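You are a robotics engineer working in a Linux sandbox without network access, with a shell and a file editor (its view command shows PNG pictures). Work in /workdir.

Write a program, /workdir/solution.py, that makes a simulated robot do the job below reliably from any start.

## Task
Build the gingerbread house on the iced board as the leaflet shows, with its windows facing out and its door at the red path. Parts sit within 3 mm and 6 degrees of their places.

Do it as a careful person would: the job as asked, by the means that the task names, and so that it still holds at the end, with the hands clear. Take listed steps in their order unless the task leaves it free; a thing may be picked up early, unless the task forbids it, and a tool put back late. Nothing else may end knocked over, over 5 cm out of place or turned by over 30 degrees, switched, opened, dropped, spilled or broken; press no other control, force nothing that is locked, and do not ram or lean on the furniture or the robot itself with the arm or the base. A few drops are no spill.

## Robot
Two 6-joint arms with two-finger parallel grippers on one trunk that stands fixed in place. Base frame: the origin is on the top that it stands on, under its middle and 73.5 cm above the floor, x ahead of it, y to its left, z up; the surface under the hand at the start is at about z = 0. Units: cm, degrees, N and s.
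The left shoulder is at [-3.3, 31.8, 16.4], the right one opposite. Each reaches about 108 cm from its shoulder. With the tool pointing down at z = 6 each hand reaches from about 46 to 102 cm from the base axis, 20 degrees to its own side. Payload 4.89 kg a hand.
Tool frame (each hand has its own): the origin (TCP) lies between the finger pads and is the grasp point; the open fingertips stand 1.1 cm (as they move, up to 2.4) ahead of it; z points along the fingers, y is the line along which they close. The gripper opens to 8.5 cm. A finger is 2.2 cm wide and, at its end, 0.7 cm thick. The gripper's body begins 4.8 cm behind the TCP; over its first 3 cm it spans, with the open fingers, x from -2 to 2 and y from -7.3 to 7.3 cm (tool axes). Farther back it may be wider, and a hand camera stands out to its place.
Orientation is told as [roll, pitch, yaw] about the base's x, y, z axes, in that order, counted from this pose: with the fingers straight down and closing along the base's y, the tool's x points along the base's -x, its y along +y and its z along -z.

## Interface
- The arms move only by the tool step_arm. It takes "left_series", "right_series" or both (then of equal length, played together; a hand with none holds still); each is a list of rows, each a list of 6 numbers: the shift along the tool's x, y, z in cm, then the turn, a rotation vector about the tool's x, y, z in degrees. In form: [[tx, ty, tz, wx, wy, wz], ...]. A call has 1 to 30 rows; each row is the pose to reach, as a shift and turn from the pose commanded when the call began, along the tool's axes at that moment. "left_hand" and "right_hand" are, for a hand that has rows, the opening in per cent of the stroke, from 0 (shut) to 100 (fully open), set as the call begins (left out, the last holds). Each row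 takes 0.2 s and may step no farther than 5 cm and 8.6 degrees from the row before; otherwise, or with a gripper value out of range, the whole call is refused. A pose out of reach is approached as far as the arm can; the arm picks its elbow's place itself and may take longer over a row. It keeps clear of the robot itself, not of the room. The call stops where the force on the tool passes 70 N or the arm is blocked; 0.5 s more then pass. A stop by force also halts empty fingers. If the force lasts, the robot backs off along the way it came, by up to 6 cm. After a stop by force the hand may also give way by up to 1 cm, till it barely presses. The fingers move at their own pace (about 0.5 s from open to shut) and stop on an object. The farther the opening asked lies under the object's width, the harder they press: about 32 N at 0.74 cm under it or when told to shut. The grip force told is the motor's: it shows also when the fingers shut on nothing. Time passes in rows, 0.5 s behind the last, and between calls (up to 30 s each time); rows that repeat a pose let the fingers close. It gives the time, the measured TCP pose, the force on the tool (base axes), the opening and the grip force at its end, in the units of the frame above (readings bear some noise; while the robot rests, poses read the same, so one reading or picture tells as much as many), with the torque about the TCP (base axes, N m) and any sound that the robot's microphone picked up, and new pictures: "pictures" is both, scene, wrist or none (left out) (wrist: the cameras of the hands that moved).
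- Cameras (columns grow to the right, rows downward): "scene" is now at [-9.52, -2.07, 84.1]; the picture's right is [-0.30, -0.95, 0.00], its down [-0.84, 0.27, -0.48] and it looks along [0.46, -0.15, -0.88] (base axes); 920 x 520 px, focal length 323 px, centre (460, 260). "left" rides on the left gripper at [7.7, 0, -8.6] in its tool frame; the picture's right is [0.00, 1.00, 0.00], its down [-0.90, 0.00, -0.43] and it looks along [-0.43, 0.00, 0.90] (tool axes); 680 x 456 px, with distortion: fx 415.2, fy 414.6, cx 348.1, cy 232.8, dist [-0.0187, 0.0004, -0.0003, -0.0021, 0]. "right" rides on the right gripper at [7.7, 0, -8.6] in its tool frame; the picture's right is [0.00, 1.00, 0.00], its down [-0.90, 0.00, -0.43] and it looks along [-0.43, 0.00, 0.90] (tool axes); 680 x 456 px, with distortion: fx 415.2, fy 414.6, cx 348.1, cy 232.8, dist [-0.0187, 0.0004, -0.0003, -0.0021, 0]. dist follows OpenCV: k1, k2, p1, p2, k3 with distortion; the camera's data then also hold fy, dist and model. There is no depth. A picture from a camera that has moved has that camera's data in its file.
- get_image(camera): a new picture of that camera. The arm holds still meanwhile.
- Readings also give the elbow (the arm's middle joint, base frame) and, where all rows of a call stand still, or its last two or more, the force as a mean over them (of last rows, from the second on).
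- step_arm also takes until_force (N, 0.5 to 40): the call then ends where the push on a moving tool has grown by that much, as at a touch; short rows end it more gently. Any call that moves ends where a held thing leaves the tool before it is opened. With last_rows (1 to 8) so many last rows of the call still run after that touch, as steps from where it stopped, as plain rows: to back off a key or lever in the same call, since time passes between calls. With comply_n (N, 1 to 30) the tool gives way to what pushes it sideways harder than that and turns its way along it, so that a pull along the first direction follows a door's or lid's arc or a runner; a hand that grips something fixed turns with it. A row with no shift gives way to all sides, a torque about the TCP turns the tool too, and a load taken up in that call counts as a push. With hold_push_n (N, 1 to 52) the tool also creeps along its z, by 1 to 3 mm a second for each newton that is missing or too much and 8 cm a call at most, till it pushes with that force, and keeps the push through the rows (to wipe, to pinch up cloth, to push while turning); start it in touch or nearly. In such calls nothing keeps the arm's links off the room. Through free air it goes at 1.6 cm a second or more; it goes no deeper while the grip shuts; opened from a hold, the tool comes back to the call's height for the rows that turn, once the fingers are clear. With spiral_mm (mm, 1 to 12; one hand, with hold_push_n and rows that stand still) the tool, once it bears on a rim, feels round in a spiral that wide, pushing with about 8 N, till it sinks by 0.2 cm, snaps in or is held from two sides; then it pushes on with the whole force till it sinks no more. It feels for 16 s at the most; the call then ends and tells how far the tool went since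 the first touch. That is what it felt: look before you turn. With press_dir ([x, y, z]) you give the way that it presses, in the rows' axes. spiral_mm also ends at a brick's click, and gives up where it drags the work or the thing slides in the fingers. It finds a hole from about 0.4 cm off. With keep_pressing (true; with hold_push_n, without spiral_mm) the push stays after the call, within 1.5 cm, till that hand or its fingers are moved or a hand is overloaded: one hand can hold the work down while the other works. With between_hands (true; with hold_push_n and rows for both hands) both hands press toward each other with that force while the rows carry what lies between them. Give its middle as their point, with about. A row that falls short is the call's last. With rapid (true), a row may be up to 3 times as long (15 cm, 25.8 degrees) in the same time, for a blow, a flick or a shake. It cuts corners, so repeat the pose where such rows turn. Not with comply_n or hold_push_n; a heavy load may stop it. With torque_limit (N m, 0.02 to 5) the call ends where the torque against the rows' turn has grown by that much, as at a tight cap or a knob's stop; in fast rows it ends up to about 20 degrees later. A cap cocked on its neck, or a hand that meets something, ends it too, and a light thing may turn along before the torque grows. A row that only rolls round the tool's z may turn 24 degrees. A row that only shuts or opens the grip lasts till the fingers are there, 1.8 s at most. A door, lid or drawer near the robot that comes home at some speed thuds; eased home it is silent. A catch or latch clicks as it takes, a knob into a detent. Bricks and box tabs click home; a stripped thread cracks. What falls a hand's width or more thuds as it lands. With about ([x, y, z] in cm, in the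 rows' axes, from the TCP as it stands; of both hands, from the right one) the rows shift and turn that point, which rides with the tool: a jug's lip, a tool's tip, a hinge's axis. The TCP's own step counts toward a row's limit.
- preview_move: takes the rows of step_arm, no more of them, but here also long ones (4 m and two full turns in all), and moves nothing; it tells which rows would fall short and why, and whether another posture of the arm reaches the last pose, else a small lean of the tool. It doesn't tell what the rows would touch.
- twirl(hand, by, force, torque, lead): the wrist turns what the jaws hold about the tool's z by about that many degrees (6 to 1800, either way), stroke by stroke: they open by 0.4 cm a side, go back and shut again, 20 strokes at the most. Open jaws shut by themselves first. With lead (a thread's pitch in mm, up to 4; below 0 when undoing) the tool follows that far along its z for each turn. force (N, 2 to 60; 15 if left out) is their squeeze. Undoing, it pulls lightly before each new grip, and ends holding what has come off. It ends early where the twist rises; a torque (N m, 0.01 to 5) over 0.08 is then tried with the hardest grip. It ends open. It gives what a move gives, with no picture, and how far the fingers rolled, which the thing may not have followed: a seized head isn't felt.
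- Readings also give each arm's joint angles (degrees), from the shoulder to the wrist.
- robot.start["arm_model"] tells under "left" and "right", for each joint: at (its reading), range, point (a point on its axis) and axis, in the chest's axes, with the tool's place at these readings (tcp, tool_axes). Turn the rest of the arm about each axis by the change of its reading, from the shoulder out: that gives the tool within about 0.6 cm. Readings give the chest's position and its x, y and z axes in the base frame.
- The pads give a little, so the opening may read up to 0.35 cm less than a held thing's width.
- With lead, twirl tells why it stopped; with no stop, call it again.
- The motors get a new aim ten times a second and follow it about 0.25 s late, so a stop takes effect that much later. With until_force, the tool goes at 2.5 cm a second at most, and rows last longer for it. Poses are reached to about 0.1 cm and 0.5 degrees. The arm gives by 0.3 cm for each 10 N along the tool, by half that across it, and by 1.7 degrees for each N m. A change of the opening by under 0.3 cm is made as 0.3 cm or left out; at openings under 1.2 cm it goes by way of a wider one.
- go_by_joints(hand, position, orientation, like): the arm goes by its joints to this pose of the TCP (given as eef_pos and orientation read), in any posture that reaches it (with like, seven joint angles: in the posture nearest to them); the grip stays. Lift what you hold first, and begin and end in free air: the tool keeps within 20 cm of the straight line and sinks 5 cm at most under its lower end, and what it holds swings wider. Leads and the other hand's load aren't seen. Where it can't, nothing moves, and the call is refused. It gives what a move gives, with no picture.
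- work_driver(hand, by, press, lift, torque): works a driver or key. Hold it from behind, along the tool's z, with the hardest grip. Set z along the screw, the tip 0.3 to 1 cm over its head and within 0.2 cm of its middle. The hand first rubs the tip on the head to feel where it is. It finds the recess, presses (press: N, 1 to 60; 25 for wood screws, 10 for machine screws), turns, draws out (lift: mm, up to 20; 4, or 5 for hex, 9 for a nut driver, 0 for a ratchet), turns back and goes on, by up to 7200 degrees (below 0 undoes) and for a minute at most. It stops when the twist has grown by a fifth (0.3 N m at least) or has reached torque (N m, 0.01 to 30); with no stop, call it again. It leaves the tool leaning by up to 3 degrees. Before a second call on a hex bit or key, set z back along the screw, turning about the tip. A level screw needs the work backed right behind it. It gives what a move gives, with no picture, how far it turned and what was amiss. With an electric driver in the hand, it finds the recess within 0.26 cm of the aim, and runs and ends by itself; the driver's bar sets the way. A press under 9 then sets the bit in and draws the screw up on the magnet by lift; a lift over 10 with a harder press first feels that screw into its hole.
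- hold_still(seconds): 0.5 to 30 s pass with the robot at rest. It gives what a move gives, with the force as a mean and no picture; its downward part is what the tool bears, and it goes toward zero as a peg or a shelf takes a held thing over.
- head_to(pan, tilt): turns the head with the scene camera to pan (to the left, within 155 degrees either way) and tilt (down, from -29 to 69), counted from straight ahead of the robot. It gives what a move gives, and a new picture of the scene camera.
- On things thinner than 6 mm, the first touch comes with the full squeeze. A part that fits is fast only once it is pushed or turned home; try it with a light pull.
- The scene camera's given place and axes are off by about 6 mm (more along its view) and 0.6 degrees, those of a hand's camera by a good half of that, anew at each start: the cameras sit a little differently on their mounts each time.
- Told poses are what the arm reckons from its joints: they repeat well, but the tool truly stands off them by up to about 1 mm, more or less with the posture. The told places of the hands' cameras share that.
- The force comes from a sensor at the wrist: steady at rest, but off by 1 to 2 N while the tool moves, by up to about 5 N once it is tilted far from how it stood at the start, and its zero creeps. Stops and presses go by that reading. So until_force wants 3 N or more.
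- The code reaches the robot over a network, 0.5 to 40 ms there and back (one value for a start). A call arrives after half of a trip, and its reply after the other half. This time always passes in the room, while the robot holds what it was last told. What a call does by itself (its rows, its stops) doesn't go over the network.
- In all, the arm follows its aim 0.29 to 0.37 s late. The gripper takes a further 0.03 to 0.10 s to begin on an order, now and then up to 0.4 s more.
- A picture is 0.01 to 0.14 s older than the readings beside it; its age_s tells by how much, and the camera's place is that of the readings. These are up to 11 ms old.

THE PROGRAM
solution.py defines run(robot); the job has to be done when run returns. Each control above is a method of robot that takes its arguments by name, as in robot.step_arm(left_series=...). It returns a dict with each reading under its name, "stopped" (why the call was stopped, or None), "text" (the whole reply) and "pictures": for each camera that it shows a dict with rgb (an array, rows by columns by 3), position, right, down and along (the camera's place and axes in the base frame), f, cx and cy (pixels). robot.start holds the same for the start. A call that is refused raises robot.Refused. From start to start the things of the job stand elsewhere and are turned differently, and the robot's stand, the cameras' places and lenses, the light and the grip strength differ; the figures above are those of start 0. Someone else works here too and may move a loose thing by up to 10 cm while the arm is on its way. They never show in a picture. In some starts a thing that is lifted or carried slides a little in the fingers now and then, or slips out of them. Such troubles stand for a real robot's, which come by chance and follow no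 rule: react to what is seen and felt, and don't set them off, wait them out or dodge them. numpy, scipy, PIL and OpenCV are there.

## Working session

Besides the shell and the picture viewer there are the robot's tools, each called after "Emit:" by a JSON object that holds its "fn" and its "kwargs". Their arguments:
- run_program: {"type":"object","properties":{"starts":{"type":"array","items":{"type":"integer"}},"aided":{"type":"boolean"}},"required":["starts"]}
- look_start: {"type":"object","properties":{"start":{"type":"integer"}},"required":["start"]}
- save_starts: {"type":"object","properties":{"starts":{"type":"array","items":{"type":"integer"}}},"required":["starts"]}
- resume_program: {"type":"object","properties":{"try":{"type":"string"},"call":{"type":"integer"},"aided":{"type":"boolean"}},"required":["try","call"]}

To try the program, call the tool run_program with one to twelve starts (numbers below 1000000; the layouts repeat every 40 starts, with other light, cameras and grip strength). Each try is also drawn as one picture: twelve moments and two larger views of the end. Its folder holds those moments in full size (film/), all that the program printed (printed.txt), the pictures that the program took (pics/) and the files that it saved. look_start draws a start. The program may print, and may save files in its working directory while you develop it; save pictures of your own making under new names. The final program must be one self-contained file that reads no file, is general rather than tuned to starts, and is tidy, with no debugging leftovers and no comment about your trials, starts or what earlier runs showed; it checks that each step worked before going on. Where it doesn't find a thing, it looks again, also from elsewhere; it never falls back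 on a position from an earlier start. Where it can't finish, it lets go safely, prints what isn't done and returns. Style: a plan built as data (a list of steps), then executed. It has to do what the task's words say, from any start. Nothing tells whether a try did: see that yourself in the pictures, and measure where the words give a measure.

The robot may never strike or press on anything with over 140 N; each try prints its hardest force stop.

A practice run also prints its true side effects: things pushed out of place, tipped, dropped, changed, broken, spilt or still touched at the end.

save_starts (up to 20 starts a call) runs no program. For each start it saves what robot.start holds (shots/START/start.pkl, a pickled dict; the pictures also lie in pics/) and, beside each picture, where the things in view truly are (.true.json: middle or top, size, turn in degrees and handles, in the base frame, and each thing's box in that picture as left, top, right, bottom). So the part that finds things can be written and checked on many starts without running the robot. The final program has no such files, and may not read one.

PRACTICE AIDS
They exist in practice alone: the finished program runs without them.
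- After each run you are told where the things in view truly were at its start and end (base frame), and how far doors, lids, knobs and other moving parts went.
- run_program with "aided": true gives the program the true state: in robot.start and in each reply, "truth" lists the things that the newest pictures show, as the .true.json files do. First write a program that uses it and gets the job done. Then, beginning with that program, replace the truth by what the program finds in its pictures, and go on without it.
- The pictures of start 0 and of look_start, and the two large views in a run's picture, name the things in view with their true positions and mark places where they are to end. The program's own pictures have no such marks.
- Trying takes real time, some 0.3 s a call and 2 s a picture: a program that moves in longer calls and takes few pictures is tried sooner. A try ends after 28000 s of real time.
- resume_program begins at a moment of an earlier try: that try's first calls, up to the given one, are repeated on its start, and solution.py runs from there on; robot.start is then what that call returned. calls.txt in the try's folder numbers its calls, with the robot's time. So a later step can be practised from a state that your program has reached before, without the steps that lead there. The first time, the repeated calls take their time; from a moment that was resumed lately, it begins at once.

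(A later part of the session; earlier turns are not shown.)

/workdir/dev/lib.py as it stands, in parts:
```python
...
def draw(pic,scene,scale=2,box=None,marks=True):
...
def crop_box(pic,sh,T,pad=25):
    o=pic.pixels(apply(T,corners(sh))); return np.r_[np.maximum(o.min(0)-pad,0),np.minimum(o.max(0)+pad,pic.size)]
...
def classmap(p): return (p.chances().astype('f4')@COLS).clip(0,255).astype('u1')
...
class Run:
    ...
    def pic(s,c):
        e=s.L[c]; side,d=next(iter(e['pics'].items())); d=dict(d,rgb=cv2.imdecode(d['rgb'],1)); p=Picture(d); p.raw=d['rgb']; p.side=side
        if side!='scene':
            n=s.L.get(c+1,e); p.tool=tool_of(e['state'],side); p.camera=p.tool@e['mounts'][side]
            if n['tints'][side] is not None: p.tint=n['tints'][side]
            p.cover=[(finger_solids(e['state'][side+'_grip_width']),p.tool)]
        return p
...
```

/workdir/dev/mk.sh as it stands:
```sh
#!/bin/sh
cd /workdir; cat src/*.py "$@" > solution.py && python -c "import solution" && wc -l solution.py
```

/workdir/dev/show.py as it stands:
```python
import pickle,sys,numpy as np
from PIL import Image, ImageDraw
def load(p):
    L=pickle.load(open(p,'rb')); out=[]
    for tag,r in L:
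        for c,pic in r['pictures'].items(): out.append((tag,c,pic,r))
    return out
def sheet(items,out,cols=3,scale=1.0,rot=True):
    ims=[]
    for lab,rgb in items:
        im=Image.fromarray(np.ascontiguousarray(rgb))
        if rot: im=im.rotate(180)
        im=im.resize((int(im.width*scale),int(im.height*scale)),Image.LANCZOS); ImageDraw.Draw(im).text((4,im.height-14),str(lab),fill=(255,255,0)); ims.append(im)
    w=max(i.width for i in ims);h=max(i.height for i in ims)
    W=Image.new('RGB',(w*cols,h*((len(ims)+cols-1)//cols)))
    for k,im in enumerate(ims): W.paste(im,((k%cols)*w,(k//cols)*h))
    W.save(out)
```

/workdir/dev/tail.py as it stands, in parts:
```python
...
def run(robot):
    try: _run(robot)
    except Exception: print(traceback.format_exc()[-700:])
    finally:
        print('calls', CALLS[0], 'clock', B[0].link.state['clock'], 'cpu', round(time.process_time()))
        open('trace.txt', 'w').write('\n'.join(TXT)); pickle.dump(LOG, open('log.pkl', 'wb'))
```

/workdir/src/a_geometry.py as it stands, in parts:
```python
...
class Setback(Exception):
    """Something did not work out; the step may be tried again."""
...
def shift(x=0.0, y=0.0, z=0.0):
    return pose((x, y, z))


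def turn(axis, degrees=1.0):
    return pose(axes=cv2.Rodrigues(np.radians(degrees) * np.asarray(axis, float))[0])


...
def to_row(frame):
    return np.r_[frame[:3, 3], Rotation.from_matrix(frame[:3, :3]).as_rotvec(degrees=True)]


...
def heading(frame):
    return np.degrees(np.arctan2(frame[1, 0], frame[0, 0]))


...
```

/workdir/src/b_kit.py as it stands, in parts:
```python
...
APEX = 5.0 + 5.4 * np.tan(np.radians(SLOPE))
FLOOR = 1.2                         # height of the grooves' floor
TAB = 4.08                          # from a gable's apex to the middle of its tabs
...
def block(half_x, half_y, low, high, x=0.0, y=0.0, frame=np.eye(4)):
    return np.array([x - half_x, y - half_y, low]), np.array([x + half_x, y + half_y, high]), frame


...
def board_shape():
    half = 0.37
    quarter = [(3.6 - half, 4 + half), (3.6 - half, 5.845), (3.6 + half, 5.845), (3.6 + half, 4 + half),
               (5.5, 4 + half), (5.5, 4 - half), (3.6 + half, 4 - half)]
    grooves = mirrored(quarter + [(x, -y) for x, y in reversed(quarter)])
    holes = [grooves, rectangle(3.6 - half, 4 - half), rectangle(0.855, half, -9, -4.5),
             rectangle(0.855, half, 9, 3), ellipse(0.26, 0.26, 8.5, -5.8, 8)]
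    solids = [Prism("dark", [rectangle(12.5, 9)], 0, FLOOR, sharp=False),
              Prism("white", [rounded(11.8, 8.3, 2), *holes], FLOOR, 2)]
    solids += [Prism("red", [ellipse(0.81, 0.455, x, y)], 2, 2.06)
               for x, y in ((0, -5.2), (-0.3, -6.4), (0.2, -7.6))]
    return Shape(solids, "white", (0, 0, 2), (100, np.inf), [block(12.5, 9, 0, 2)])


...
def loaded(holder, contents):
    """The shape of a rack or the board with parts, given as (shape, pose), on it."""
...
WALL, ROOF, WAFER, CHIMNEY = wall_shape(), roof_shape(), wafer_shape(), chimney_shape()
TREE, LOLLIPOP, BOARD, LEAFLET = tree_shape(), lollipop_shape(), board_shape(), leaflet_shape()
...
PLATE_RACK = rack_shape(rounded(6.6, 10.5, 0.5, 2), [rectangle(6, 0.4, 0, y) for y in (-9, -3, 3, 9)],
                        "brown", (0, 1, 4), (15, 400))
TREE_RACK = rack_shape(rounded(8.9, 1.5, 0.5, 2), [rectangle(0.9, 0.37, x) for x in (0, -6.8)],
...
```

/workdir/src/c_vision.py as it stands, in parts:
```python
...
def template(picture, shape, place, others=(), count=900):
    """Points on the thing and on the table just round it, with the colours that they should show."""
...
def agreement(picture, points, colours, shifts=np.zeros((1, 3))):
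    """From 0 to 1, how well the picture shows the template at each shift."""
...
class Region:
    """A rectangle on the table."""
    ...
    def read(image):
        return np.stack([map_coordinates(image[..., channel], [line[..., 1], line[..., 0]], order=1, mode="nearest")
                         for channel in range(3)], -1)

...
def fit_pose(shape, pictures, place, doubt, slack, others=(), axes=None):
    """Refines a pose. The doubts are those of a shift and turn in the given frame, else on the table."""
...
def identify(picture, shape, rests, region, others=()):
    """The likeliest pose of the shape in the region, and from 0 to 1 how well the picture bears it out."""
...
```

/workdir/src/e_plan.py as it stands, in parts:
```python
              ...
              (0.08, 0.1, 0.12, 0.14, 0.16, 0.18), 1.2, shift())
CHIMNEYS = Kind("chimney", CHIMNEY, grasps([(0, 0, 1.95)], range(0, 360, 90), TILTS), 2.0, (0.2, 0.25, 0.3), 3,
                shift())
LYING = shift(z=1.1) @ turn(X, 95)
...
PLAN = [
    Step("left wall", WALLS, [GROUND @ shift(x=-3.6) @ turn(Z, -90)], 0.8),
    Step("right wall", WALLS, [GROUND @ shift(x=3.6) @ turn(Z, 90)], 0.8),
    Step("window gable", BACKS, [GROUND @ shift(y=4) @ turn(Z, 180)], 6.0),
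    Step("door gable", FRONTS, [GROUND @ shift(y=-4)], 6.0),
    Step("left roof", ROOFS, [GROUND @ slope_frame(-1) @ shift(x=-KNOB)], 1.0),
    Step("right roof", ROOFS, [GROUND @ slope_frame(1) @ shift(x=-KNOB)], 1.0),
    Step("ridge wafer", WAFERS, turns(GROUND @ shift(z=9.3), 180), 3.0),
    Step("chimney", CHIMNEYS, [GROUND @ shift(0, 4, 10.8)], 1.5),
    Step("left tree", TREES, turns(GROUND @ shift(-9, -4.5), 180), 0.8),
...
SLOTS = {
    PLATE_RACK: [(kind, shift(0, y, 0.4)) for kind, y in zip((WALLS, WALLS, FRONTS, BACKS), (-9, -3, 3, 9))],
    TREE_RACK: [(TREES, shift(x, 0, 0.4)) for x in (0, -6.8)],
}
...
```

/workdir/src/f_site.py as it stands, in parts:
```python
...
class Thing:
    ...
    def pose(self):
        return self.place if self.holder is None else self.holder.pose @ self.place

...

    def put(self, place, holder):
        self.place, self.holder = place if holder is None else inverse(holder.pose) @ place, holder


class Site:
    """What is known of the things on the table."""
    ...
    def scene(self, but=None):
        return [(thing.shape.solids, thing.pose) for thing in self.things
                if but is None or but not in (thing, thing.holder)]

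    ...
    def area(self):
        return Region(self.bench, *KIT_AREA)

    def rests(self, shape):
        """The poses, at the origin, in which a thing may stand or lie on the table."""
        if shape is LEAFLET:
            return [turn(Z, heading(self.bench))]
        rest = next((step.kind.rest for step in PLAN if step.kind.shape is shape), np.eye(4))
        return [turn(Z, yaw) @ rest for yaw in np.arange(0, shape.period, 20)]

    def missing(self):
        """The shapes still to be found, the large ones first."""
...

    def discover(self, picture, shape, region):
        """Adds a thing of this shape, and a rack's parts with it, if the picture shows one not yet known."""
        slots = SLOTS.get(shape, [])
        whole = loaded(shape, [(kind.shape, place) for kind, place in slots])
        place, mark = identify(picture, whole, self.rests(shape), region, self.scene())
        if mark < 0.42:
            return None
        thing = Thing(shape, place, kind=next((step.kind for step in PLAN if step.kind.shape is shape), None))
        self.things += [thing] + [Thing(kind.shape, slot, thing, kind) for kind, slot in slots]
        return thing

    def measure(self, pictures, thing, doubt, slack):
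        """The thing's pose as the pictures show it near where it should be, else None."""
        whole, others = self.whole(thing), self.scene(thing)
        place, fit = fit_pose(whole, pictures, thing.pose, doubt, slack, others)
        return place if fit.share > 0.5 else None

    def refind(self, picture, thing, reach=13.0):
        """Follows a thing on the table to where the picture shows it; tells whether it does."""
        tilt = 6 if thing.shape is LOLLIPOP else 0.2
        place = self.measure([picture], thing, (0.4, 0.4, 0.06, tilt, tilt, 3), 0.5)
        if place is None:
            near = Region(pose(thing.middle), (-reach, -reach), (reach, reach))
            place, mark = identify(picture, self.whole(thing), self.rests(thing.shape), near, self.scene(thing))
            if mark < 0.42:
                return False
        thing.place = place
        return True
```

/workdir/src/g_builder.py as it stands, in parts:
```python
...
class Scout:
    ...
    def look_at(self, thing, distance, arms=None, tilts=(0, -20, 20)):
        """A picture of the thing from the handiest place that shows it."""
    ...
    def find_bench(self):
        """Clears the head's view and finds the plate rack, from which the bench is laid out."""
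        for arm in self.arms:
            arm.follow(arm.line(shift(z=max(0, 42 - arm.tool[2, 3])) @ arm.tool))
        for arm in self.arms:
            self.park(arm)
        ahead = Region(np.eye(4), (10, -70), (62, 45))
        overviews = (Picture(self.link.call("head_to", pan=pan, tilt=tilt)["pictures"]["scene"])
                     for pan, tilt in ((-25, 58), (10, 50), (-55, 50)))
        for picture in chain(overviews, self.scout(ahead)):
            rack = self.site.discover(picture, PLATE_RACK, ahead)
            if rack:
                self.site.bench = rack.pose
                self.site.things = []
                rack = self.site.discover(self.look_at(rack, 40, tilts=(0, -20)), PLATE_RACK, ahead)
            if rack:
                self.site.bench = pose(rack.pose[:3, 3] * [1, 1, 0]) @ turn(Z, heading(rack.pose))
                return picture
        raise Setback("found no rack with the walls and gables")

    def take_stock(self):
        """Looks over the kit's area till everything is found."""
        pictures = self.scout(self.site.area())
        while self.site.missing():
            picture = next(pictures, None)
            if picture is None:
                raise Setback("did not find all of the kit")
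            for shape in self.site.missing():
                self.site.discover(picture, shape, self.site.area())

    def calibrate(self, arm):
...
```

View /tmp/a.png

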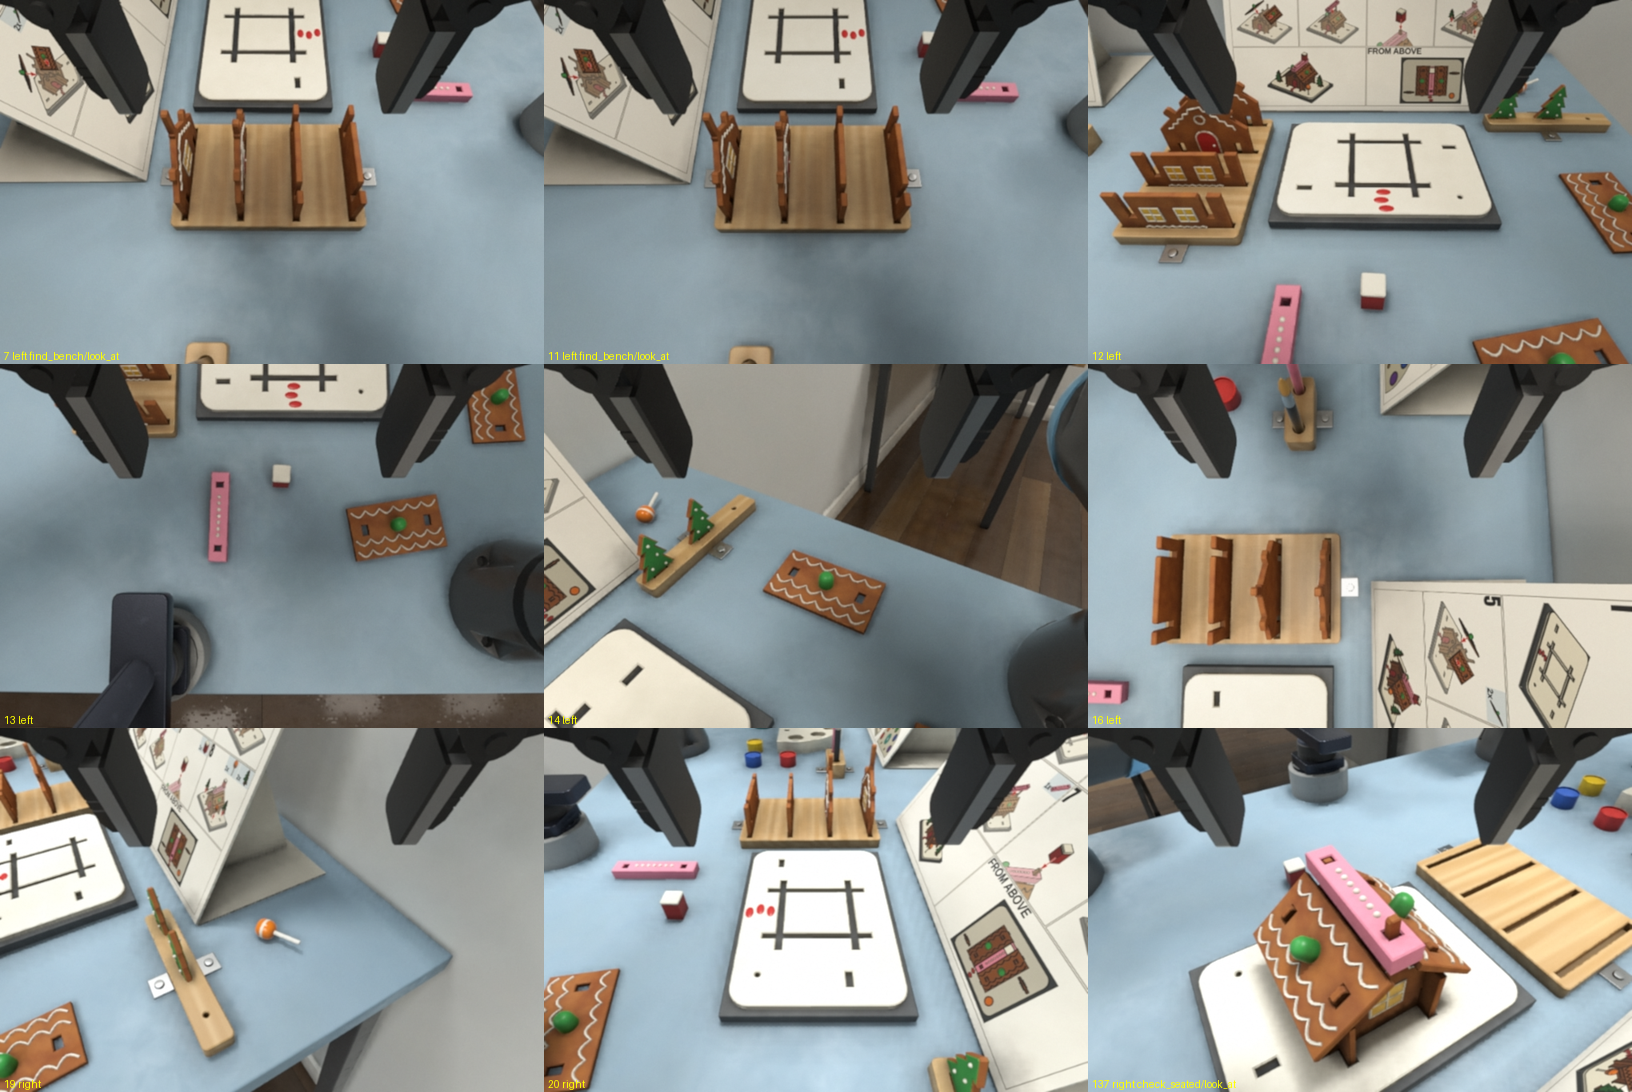

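```bash
cd /workdir && python - <<'EOF'
p='src/b_kit.py'; s=open(p).read()
s=s.replace('FLOOR = 1.2  ','FLOOR = 1.4  ').replace('*holes], FLOOR, 2)]','*holes], FLOOR, 2.08)]').replace('x, y)], 2, 2.06)','x, y)], 2.08, 2.14)').replace('[block(12.5, 9, 0, 2)])','[block(12.5, 9, 0, 2.1)])')
s=s.replace('''"brown", (0, 1, 4), (15, 400))''','''"brown wood", (0, 0, 2), (15, np.inf))''')
open(p,'w').write(s)
p='src/e_plan.py'; s=open(p).read()
s=s.replace('shift(z=9.3)','shift(z=9.55)').replace('shift(0, 4, 10.8)], 1.5','shift(0, 4, 11.05)], 1.25').replace('180), 3.0)','180), 2.75)').replace('], 0.8)','], 0.7)').replace('), 0.8)','), 0.7)')
open(p,'w').write(s)
EOF
cat > dev/t6.py <<'EOF'
exec(open('/workdir/dev/lib.py').read())
R=Run('011_start0'); ims=[]
for c,sh,T in ((13,WAFER,shift(16.3,-5.9)@turn(Z,89)),(14,LOLLIPOP,shift(58.7,-39.9)@turn(Z,-156)@LYING),(19,LOLLIPOP,shift(58.7,-39.9)@turn(Z,-156)@LYING)):
    p=R.pic(c); reg=Region(pose(T[:3,3]),(-10,-10),(10,10)); rests=Site().rests(sh)
    P,m=identify(p,sh,rests,reg); P1,f=fit_pose(sh,[p],P,[.3,.3,.1,.3,.3,3],.3)
    print(c,m,agreement(p,*template(p,sh,P,(),2500)),f.share,f.count,to_row(P))
    b=crop_box(p,sh,P,15); ims.append((c,draw(p,[(sh,P)],4,b))); ims.append((c,cv2.resize(classmap(p)[int(b[1]):int(b[3]),int(b[0]):int(b[2])],None,fx=4,fy=4)))
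sheet(ims,'/tmp/b.png',6,1)
p=R.pic(137); B=shift(38.1,-15.3)@turn(Z,-90.3)
H=loaded(BOARD,[(s.kind.shape,s.seats[0]) for s in PLAN[:7]])
P,f=fit_pose(H,[p],B,(0.15, 0.15, 0.06, 0.1, 0.1, 0.4), 0.3); print(f)
Image.fromarray(draw(p,[(H,P)],2)[::-1,::-1]).save('/tmp/a.png')
EOF
python dev/t6.py
```

```text
13 0.41097528853739296 [0.616] 0.6805555555555556 72 [16.495 -5.869 -0.218  0.032 -0.019 89.835]
14 0.24888623367363052 [0.498] 0.5 18 [  59.337  -40.305    1.083   12.897 -126.57  -115.964]
19 0.5044260211866898 [0.576] 0.875 32 [  59.02   -39.623    1.126   27.764 -117.815 -107.925]
Fit(values=array([ 0.033,  0.107,  0.069, -0.085,  0.034,  0.409]), doubt=array([0.018, 0.012, 0.021, 0.066, 0.075, 0.096]), share=np.float64(0.6033519553072626), count=358)
```

View /tmp/a.png

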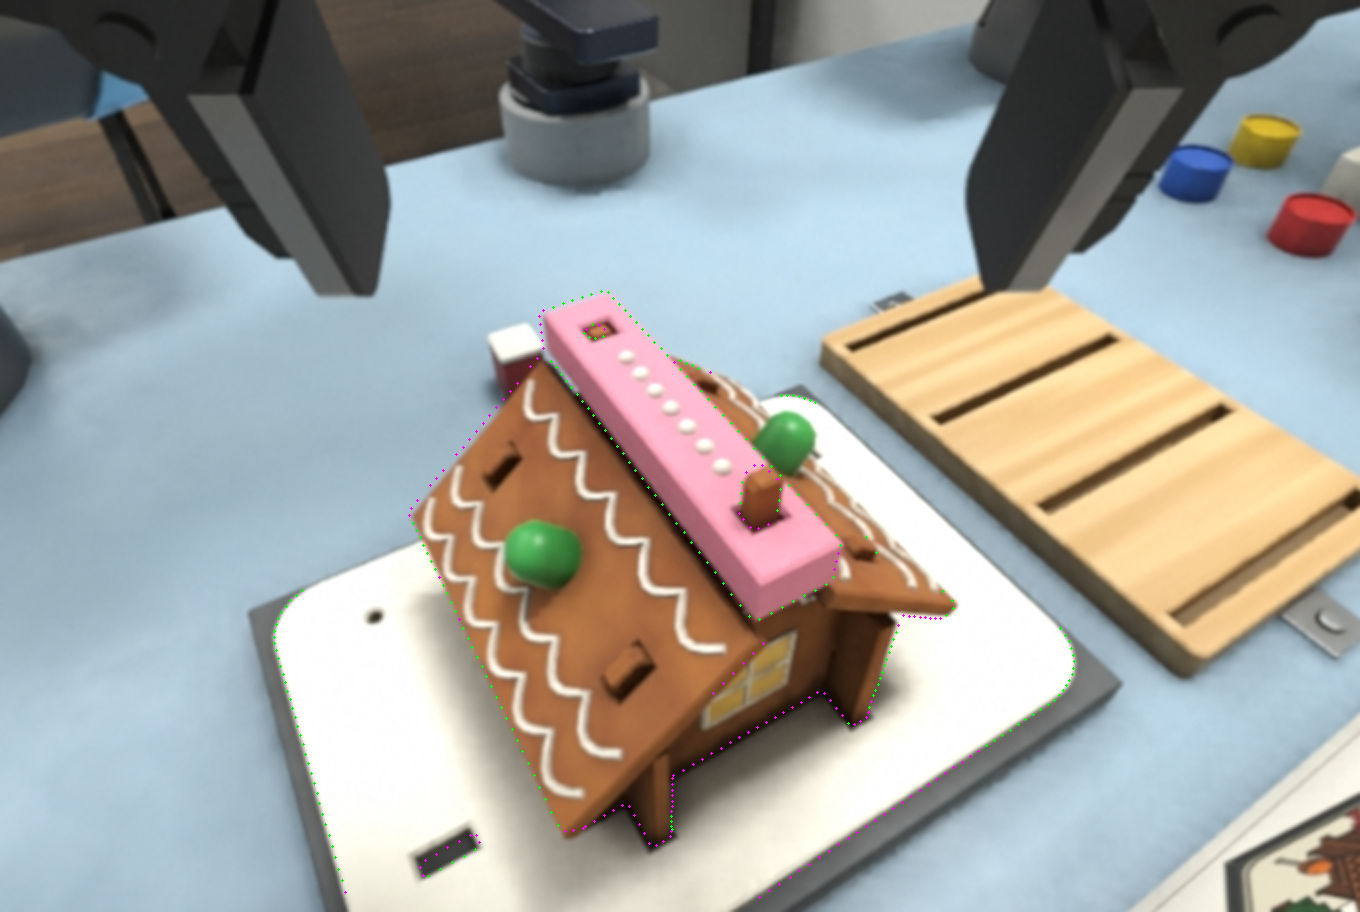

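View /tmp/b.png

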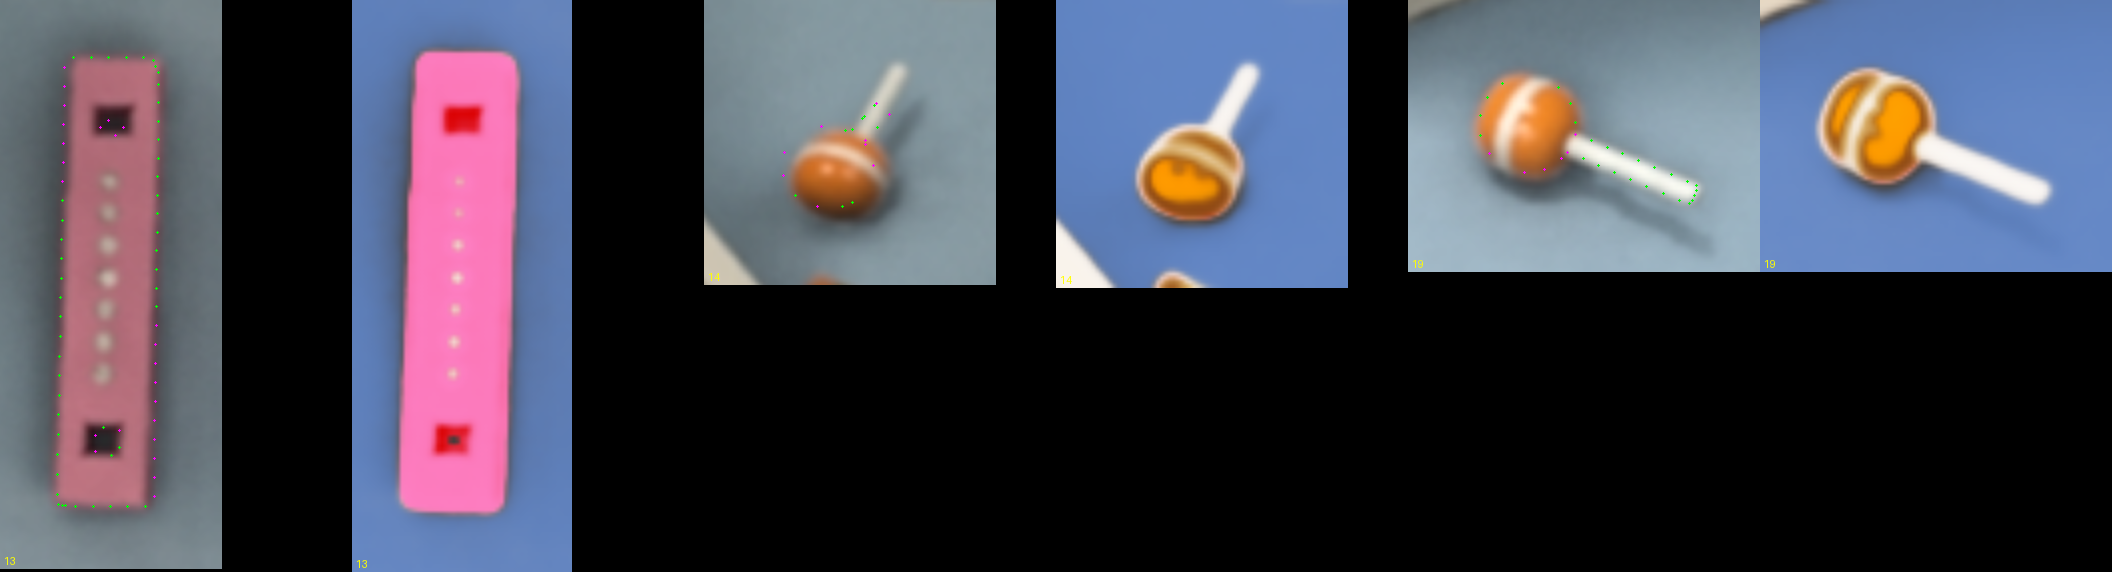

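```bash
cd /workdir && python - <<'EOF'
p='src/f_site.py'; s=open(p).read()
a=s.index('    def discover('); b=s.index('    def measure(')
s=s[:a]+'''    def spot(self, picture, shape, region):
        """The likeliest thing of this shape that is not yet known, and how well the picture bears it out."""
        whole = loaded(shape, [(kind.shape, slot) for kind, slot in SLOTS.get(shape, [])])
        place, mark = identify(picture, whole, self.rests(shape), region, self.scene())
        return Thing(shape, place, kind=next((step.kind for step in PLAN if step.kind.shape is shape), None)), mark

    def add(self, thing):
        self.things += [thing] + [Thing(kind.shape, slot, thing, kind) for kind, slot in SLOTS.get(thing.shape, [])]

'''+s[b:]
s=s.replace('''            near = Region(pose(thing.middle), (-reach, -reach), (reach, reach))
            place, mark = identify(picture, self.whole(thing), self.rests(thing.shape), near, self.scene(thing))
            if mark < 0.42:''','''            place, mark = identify(picture, self.whole(thing), self.rests(thing.shape), thing.around(13), self.scene(thing))
            if mark < 0.38:''').replace('def refind(self, picture, thing, reach=13.0):','def refind(self, picture, thing):')
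s=s.replace('''    def put(self''','''    def around(self, reach):
        return Region(pose(self.middle), (-reach, -reach), (reach, reach))

    def put(self''').replace('place if fit.share > 0.5 else None','place if fit.share > 0.42 else None')
open(p,'w').write(s)
p='src/g_builder.py'; s=open(p).read()
a=s.index('            rack = self.site.discover(picture, PLATE_RACK, ahead)'); b=s.index('        raise Setback("found no rack')
s=s[:a]+'''            rack, mark = self.site.spot(picture, PLATE_RACK, ahead)
            if mark > 0.3:
                self.site.bench = rack.pose
                rack, mark = self.site.spot(self.look_at(rack, 40, tilts=(0, -20)), PLATE_RACK, rack.around(12))
            self.site.bench = None
            if mark > 0.38:
                self.site.bench = pose(rack.pose[:3, 3] * [1, 1, 0]) @ turn(Z, heading(rack.pose))
                return self.site.add(rack)
'''+s[b:]
s=s.replace('''                self.site.discover(picture, shape, self.site.area())
''','''                thing, mark = self.site.spot(picture, shape, self.site.area())
                if 0.2 < mark < 0.45 and BOARD not in self.site.missing():
                    closer = self.look_at(thing, 40 if shape is LEAFLET else 26)
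                    thing, mark = self.site.spot(closer, shape, thing.around(14))
                    mark += 0.07
                if mark >= 0.45:
                    self.site.add(thing)
''')
s=s.replace("(0.2, 0.25, 0.3), 3,","(0.25, 0.3), 4,")
open(p,'w').write(s)
p='src/e_plan.py'; s=open(p).read()
s=s.replace("(0.2, 0.25, 0.3), 3,","(0.24, 0.28, 0.32), 4,")
open(p,'w').write(s)
p='dev/tail.py'; s=open(p).read()
s=s.replace("traceback.format_exc()[-700:]","traceback.format_exc()[-500:] if not isinstance(e, Setback) else ''").replace("except Exception:","except Exception as e:")
open(p,'w').write(s)
EOF
dev/mk.sh dev/tail.py
```

```text
1501 solution.py
```

Emit:
{"fn": "run_program", "kwargs": {"starts": [0,1,3,6,8,10,11,15], "aided": true}}

```text
start 0: the program ran to its end; ended at 193 s after 66 calls; force stops 0; side effects: house wall0 is still touched; picture: runs/012_start0/film.png
truly, at the start (base frame, cm): iced stone board middle [38.1, -15.3, 1.1], turned -90.0 degrees; gingerbread wall middle [28.5, 6.5, 3.4], turned -90.0 degrees; gingerbread wall middle [34.5, 6.5, 3.4], turned -90.0 degrees; door gable middle [40.5, 6.5, 5.9], turned -90.0 degrees; window gable middle [46.5, 6.5, 6.6], turned -90.0 degrees; gingerbread roof middle [15.0, -28.2, 1.1], turned -170.0 degrees; gingerbread roof middle [32.1, -41.7, 1.1], turned 93.0 degrees; pink ridge wafer middle [16.3, -5.9, 0.8], turned -91.0 degrees; red chimney middle [21.3, -13.6, 1.5], turned -3.0 degrees; biscuit tree middle [48.5, -40.5, 3.7], turned -90.0 degrees; biscuit tree middle [48.5, -33.7, 3.7], turned -90.0 degrees; orange lollipop middle [59.3, -41.4, 1.2], turned -156.0 degrees; gingerbread leaflet middle [61.5, -13.7, 13.3], turned -90.0 degrees; black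 round brush middle [43.0, 26.0, 6.9], turned -90.0 degrees; pink round brush middle [43.0, 31.0, 6.9], turned -90.0 degrees
truly, at the end (base frame, cm): iced stone board middle [38.1, -15.3, 1.1], turned -90.0 degrees; gingerbread wall middle [37.9, -11.4, 5.1], turned 179.0 degrees; gingerbread wall middle [34.5, 6.5, 3.4], turned -90.0 degrees; door gable middle [40.5, 6.5, 5.9], turned -90.0 degrees; window gable middle [46.5, 6.5, 6.6], turned -90.0 degrees; gingerbread roof middle [15.0, -28.2, 1.1], turned -170.0 degrees; gingerbread roof middle [32.1, -41.7, 1.1], turned 93.0 degrees; pink ridge wafer middle [16.3, -5.9, 0.8], turned -91.0 degrees; red chimney middle [21.3, -13.6, 1.5], turned -3.0 degrees; biscuit tree middle [48.5, -40.5, 3.7], turned -90.0 degrees; biscuit tree middle [48.5, -33.7, 3.7], turned -90.0 degrees; orange lollipop middle [59.3, -41.4, 1.2], turned -156.0 degrees; gingerbread leaflet middle [61.5, -13.7, 13.3], turned -90.0 degrees; black round brush middle [43.0, 26.0, 6.9], turned -90.0 degrees; pink round brush middle [43.0, 31.0, 6.9], turned -90.0 degrees; red paint pot middle [33.0, 31.5, 1.2], turned -90.0 degrees
[66 193s] SETBACK in seat the wall does not go in

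calls 66 clock 192.9 cpu 23

start 1: the program ran to its end; ended at 43 s after 11 calls; force stops 0; side effects: none; picture: runs/012_start1/film.png
truly, at the start (base frame, cm): iced stone board middle [35.0, -11.0, 1.1], turned -90.0 degrees; gingerbread wall middle [23.5, 11.5, 3.4], turned -90.0 degrees; gingerbread wall middle [29.5, 11.5, 3.4], turned -90.0 degrees; door gable middle [35.5, 11.5, 5.9], turned -90.0 degrees; window gable middle [41.5, 11.5, 6.6], turned -90.0 degrees; gingerbread roof middle [5.4, -24.0, 1.1], turned 36.0 degrees; gingerbread roof middle [31.0, -32.6, 1.1], turned -137.0 degrees; pink ridge wafer middle [17.1, -6.0, 0.8], turned 148.0 degrees; red chimney middle [20.5, -22.3, 1.5], turned 16.0 degrees; biscuit tree middle [43.5, -35.5, 3.7], turned -90.0 degrees; biscuit tree middle [43.5, -28.7, 3.7], turned -90.0 degrees; gingerbread leaflet middle [57.8, -9.7, 13.3], turned -89.0 degrees; black round brush middle [38.0, 31.0, 6.9], turned -90.0 degrees; pink round brush middle [38.0, 36.0, 6.9], turned -90.0 degrees
truly, at the end (base frame, cm): iced stone board middle [35.0, -11.0, 1.1], turned -90.0 degrees; gingerbread wall middle [23.5, 11.5, 3.4], turned -90.0 degrees; gingerbread wall middle [29.5, 11.5, 3.4], turned -90.0 degrees; door gable middle [35.5, 11.5, 5.9], turned -90.0 degrees; window gable middle [41.5, 11.5, 6.6], turned -90.0 degrees; gingerbread roof middle [5.4, -24.0, 1.1], turned 36.0 degrees; gingerbread roof middle [31.0, -32.6, 1.1], turned -137.0 degrees; pink ridge wafer middle [17.1, -6.0, 0.8], turned 148.0 degrees; red chimney middle [20.5, -22.3, 1.5], turned 16.0 degrees; orange lollipop middle [20.9, -32.2, 1.2], turned 151.0 degrees; gingerbread leaflet middle [57.8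, -9.7, 13.3], turned -89.0 degrees
[11 43s] SETBACK in look_at found no place to look from

calls 11 clock 43.4 cpu 15

start 3: the program ran to its end; ended at 412 s after 150 calls; force stops 0; side effects: house roof0 is still touched; picture: runs/012_start3/film.png
truly, at the start (base frame, cm): iced stone board middle [35.0, -9.7, 1.1], turned -91.0 degrees; gingerbread wall middle [23.5, 11.5, 3.4], turned -90.0 degrees; gingerbread wall middle [29.5, 11.5, 3.4], turned -90.0 degrees; door gable middle [35.5, 11.5, 5.9], turned -90.0 degrees; window gable middle [41.5, 11.5, 6.6], turned -90.0 degrees; gingerbread roof middle [3.9, -29.3, 1.1], turned -106.0 degrees; gingerbread roof middle [30.4, -34.1, 1.1], turned 169.0 degrees; pink ridge wafer middle [16.6, -15.3, 0.8], turned -88.0 degrees; red chimney middle [13.6, -8.9, 1.5], turned 167.0 degrees; biscuit tree middle [43.5, -35.5, 3.7], turned -90.0 degrees; biscuit tree middle [43.5, -28.7, 3.7], turned -90.0 degrees; orange lollipop middle [56.3, -39.7, 1.2], turned 155.0 degrees; gingerbread leaflet middle [57.4, -11.5, 13.3], turned -91.0 degrees; black round brush middle [38.0, 31.0, 6.9], turned -90.0 degrees
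truly, at the end (base frame, cm): iced stone board middle [35.0, -9.7, 1.1], turned -91.0 degrees; gingerbread wall middle [35.0, -13.3, 4.4], turned 0.0 degrees; door gable middle [30.9, -9.8, 6.9], turned -90.0 degrees; window gable middle [39.0, -9.7, 7.6], turned 90.0 degrees; gingerbread roof middle [34.6, -14.6, 10.1], turned -87.0 degrees; gingerbread roof middle [35.0, -5.6, 8.9], turned 91.0 degrees; pink ridge wafer middle [16.6, -15.3, 0.8], turned -88.0 degrees; red chimney middle [13.6, -8.9, 1.5], turned 167.0 degrees; gingerbread leaflet middle [57.4, -11.5, 13.3], turned -91.0 degrees; black round brush middle [38.0, 31.0, 6.9], turned -90.0 degrees; pink round brush middle [38.0, 36.0, 6.9], turned -90.0 degrees
[150 412s] SETBACK in seat the roof does not go in

calls 150 clock 412.4 cpu 35

start 6: the program ran to its end; ended at 282 s after 89 calls; force stops 0; side effects: house back is still touched; picture: runs/012_start6/film.png
truly, at the start (base frame, cm): iced stone board middle [40.7, -17.0, 1.1], turned -91.0 degrees; gingerbread wall middle [28.5, 6.5, 3.4], turned -90.0 degrees; gingerbread wall middle [34.5, 6.5, 3.4], turned -90.0 degrees; door gable middle [40.5, 6.5, 5.9], turned -90.0 degrees; window gable middle [46.5, 6.5, 6.6], turned -90.0 degrees; gingerbread roof middle [22.3, -28.8, 1.1], turned -138.0 degrees; gingerbread roof middle [38.9, -38.1, 1.1], turned 179.0 degrees; pink ridge wafer middle [13.8, -8.6, 0.8], turned -68.0 degrees; biscuit tree middle [48.5, -40.5, 3.7], turned -90.0 degrees; biscuit tree middle [48.5, -33.7, 3.7], turned -90.0 degrees; gingerbread leaflet middle [62.9, -16.0, 13.3], turned -90.0 degrees; black round brush middle [43.0, 26.0, 6.9], turned -90.0 degrees; pink round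 brush middle [43.0, 31.0, 6.9], turned -90.0 degrees
truly, at the end (base frame, cm): iced stone board middle [40.7, -17.0, 1.1], turned -91.0 degrees; gingerbread wall middle [40.7, -13.3, 4.4], turned 179.0 degrees; gingerbread wall middle [40.6, -18.0, 2.3], turned -1.0 degrees; door gable middle [40.5, 6.5, 5.9], turned -90.0 degrees; window gable middle [44.9, -17.1, 13.5], turned 89.0 degrees; gingerbread roof middle [22.3, -28.8, 1.1], turned -138.0 degrees; gingerbread roof middle [38.9, -38.1, 1.1], turned 179.0 degrees; pink ridge wafer middle [13.8, -8.6, 0.8], turned -68.0 degrees; red chimney middle [24.8, -42.5, 1.5], turned -40.0 degrees; biscuit tree middle [48.5, -40.5, 3.7], turned -90.0 degrees; biscuit tree middle [48.5, -33.7, 3.7], turned -90.0 degrees; orange lollipop middle [30.4, -41.4, 1.2], turned 30.0 degrees; gingerbread leaflet middle [62.9, -16.0, 13.3], turned -90.0 degrees; black round brush middle [43.0, 26.0, 6.9], turned -90.0 degrees; pink round brush middle [43.0, 31.0, 6.9], turned -90.0 degrees; red paint pot middle [33.0, 31.5, 1.2], turned -90.0 degrees
[89 282s] SETBACK in seat the window gable does not go in

calls 89 clock 281.9 cpu 24

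start 8: the program ran to its end; ended at 50 s after 11 calls; force stops 0; side effects: none; picture: runs/012_start8/film.png
truly, at the start (base frame, cm): iced stone board middle [38.8, -37.0, 1.1], turned -92.0 degrees; gingerbread wall middle [28.5, -13.5, 3.4], turned -90.0 degrees; gingerbread wall middle [34.5, -13.5, 3.4], turned -90.0 degrees; door gable middle [40.5, -13.5, 5.9], turned -90.0 degrees; window gable middle [46.5, -13.5, 6.6], turned -90.0 degrees; gingerbread roof middle [11.2, -56.0, 1.1], turned 146.0 degrees; gingerbread roof middle [36.4, -58.7, 1.1], turned 175.0 degrees; pink ridge wafer middle [22.9, -33.8, 0.8], turned 159.0 degrees; red chimney middle [36.4, -69.1, 1.5], turned -18.0 degrees; biscuit tree middle [48.5, -60.5, 3.7], turned -90.0 degrees; biscuit tree middle [48.5, -53.7, 3.7], turned -90.0 degrees; gingerbread leaflet middle [60.6, -28.3, 13.3], turned -88.0 degrees; black round brush middle [43.0, 6.0, 6.9], turned -90.0 degrees; pink round brush middle [43.0, 11.0, 6.9], turned -90.0 degrees; red paint pot middle [33.0, 11.5, 1.2], turned -90.0 degrees; paint set leaflet middle [62.9, 30.0, 13.3], turned -90.0 degrees
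truly, at the end (base frame, cm): iced stone board middle [38.8, -37.0, 1.1], turned -92.0 degrees; gingerbread wall middle [28.5, -13.5, 3.4], turned -90.0 degrees; gingerbread wall middle [34.5, -13.5, 3.4], turned -90.0 degrees; door gable middle [40.5, -13.5, 5.9], turned -90.0 degrees; window gable middle [46.5, -13.5, 6.6], turned -90.0 degrees; gingerbread roof middle [11.2, -56.0, 1.1], turned 146.0 degrees; gingerbread roof middle [36.4, -58.7, 1.1], turned 175.0 degrees; pink ridge wafer middle [22.9, -33.8, 0.8], turned 159.0 degrees; red chimney middle [36.4, -69.1, 1.5], turned -18.0 degrees; biscuit tree middle [48.5, -60.5, 3.7], turned -90.0 degrees; biscuit tree middle [48.5, -53.7, 3.7], turned -90.0 degrees; orange lollipop middle [18.4, -44.4, 1.2], turned -18.0 degrees; blue paint pot middle [25.5, 11.5, 1.2], turned -90.0 degrees; black round brush middle [43.0, 6.0, 6.9], turned -90.0 degrees; paint set leaflet middle [62.9, 30.0, 13.3], turned -90.0 degrees; pink round brush middle [43.0, 11.0, 6.9], turned -90.0 degrees
[11 50s] SETBACK in look_at found no place to look from

calls 11 clock 49.9 cpu 18

start 10: the program ran to its end; ended at 577 s after 223 calls; force stops 0; side effects: house lolly is still touched; picture: runs/012_start10/film.png
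truly, at the start (base frame, cm): iced stone board middle [36.3, -11.6, 1.1], turned -89.0 degrees; gingerbread wall middle [23.5, 11.5, 3.4], turned -90.0 degrees; gingerbread wall middle [29.5, 11.5, 3.4], turned -90.0 degrees; door gable middle [35.5, 11.5, 5.9], turned -90.0 degrees; window gable middle [41.5, 11.5, 6.6], turned -90.0 degrees; gingerbread roof middle [7.0, -19.0, 1.1], turned -87.0 degrees; gingerbread roof middle [16.5, -29.2, 1.1], turned 102.0 degrees; pink ridge wafer middle [18.9, -14.2, 0.8], turned -28.0 degrees; red chimney middle [12.9, 1.0, 1.5], turned -116.0 degrees; biscuit tree middle [43.5, -35.5, 3.7], turned -90.0 degrees; biscuit tree middle [43.5, -28.7, 3.7], turned -90.0 degrees; gingerbread leaflet middle [57.8, -11.2, 13.3], turned -91.0 degrees; black round brush middle [38.0, 31.0, 6.9], turned -90.0 degrees; pink round brush middle [38.0, 36.0, 6.9], turned -90.0 degrees
truly, at the end (base frame, cm): iced stone board middle [36.3, -11.6, 1.1], turned -89.0 degrees; gingerbread wall middle [36.2, -8.0, 4.4], turned -179.0 degrees; gingerbread wall middle [36.4, -15.1, 4.4], turned 1.0 degrees; door gable middle [32.3, -11.6, 6.9], turned -89.0 degrees; window gable middle [40.2, -11.5, 7.6], turned 91.0 degrees; gingerbread roof middle [36.3, -15.7, 8.9], turned -89.0 degrees; gingerbread roof middle [36.2, -7.5, 8.9], turned 91.0 degrees; pink ridge wafer middle [36.3, -11.6, 11.7], turned -89.0 degrees; red chimney middle [40.3, -11.6, 13.9], turned 91.0 degrees; biscuit tree middle [39.5, -20.5, 4.7], turned -89.0 degrees; biscuit tree middle [31.5, -2.7, 4.7], turned -88.0 degrees; orange lollipop middle [30.6, -19.7, 4.9], turned -140.0 degrees; gingerbread leaflet middle [57.8, -11.2, 13.3], turned -91.0 degrees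; black round brush middle [38.0, 31.0, 6.9], turned -90.0 degrees; pink round brush middle [38.0, 36.0, 6.9], turned -90.0 degrees
[223 576s] SETBACK in seat the lollipop does not go in

calls 223 clock 576.5 cpu 43

start 11: the program ran to its end; ended at 91 s after 20 calls; force stops 0; side effects: none; picture: runs/012_start11/film.png
truly, at the start (base frame, cm): iced stone board middle [38.4, -12.9, 1.1], turned -176.0 degrees; gingerbread wall middle [28.5, 6.5, 3.4], turned -90.0 degrees; gingerbread wall middle [34.5, 6.5, 3.4], turned -90.0 degrees; door gable middle [40.5, 6.5, 5.9], turned -90.0 degrees; window gable middle [46.5, 6.5, 6.6], turned -90.0 degrees; gingerbread roof middle [26.3, -43.9, 1.1], turned -62.0 degrees; gingerbread roof middle [38.9, -36.0, 1.1], turned -172.0 degrees; pink ridge wafer middle [17.8, -23.6, 0.8], turned 147.0 degrees; red chimney middle [22.7, -0.6, 1.5], turned -83.0 degrees; biscuit tree middle [48.5, -40.5, 3.7], turned -90.0 degrees; biscuit tree middle [48.5, -33.7, 3.7], turned -90.0 degrees; orange lollipop middle [41.4, -47.3, 1.2], turned 123.0 degrees; gingerbread leaflet middle [62.9, -16.0, 13.3], turned -90.0 degrees; black round brush middle [43.0, 26.0, 6.9], turned -90.0 degrees; pink round brush middle [43.0, 31.0, 6.9], turned -90.0 degrees; red paint pot middle [33.0, 31.5, 1.2], turned -90.0 degrees
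truly, at the end (base frame, cm): iced stone board middle [38.4, -12.9, 1.1], turned -176.0 degrees; gingerbread wall middle [28.5, 6.5, 3.4], turned -90.0 degrees; gingerbread wall middle [34.5, 6.5, 3.4], turned -90.0 degrees; door gable middle [40.5, 6.5, 5.9], turned -90.0 degrees; window gable middle [46.5, 6.5, 6.6], turned -90.0 degrees; gingerbread roof middle [26.3, -43.9, 1.1], turned -62.0 degrees; gingerbread roof middle [38.9, -36.0, 1.1], turned -172.0 degrees; pink ridge wafer middle [17.8, -23.6, 0.8], turned 147.0 degrees; red chimney middle [22.7, -0.6, 1.5], turned -83.0 degrees; biscuit tree middle [48.5, -40.5, 3.7], turned -90.0 degrees; biscuit tree middle [48.5, -33.7, 3.7], turned -90.0 degrees; orange lollipop middle [41.4, -47.3, 1.2], turned 123.0 degrees; red paint pot middle [33.0, 31.5, 1.2], turned -90.0 degrees; black round brush middle [43.0, 26.0, 6.9], turned -90.0 degrees; pink round brush middle [43.0, 31.0, 6.9], turned -90.0 degrees; paint stand middle [38.2, 50.0, 1.5], turned -90.0 degrees
[20 91s] SETBACK in look_at found no place to look from

calls 20 clock 91.2 cpu 26

start 15: the program ran to its end; ended at 41 s after 10 calls; force stops 0; side effects: none; picture: runs/012_start15/film.png
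truly, at the start (base frame, cm): iced stone board middle [41.7, -14.9, 1.1], turned -89.0 degrees; gingerbread wall middle [28.5, 6.5, 3.4], turned -90.0 degrees; gingerbread wall middle [34.5, 6.5, 3.4], turned -90.0 degrees; door gable middle [40.5, 6.5, 5.9], turned -90.0 degrees; window gable middle [46.5, 6.5, 6.6], turned -90.0 degrees; gingerbread roof middle [17.4, -31.1, 1.1], turned -146.0 degrees; gingerbread roof middle [34.4, -37.9, 1.1], turned 173.0 degrees; pink ridge wafer middle [20.2, -9.3, 0.8], turned 138.0 degrees; red chimney middle [41.4, -40.2, 1.5], turned -59.0 degrees; biscuit tree middle [48.5, -40.5, 3.7], turned -90.0 degrees; biscuit tree middle [48.5, -33.7, 3.7], turned -90.0 degrees; gingerbread leaflet middle [63.0, -15.4, 13.3], turned -90.0 degrees; black round brush middle [43.0, 26.0, 6.9], turned -90.0 degrees; pink round brush middle [43.0, 31.0, 6.9], turned -90.0 degrees
truly, at the end (base frame, cm): iced stone board middle [41.7, -14.9, 1.1], turned -89.0 degrees; gingerbread wall middle [28.5, 6.5, 3.4], turned -90.0 degrees; gingerbread wall middle [34.5, 6.5, 3.4], turned -90.0 degrees; door gable middle [40.5, 6.5, 5.9], turned -90.0 degrees; window gable middle [46.5, 6.5, 6.6], turned -90.0 degrees; gingerbread roof middle [17.4, -31.1, 1.1], turned -146.0 degrees; gingerbread roof middle [34.4, -37.9, 1.1], turned 173.0 degrees; pink ridge wafer middle [20.2, -9.3, 0.8], turned 138.0 degrees; red chimney middle [41.4, -40.2, 1.5], turned -59.0 degrees; biscuit tree middle [48.5, -40.5, 3.7], turned -90.0 degrees; biscuit tree middle [48.5, -33.7, 3.7], turned -90.0 degrees; orange lollipop middle [21.9, -43.0, 1.2], turned -77.0 degrees
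[10 41s] SETBACK in look_at found no place to look from

calls 10 clock 40.9 cpu 15
```

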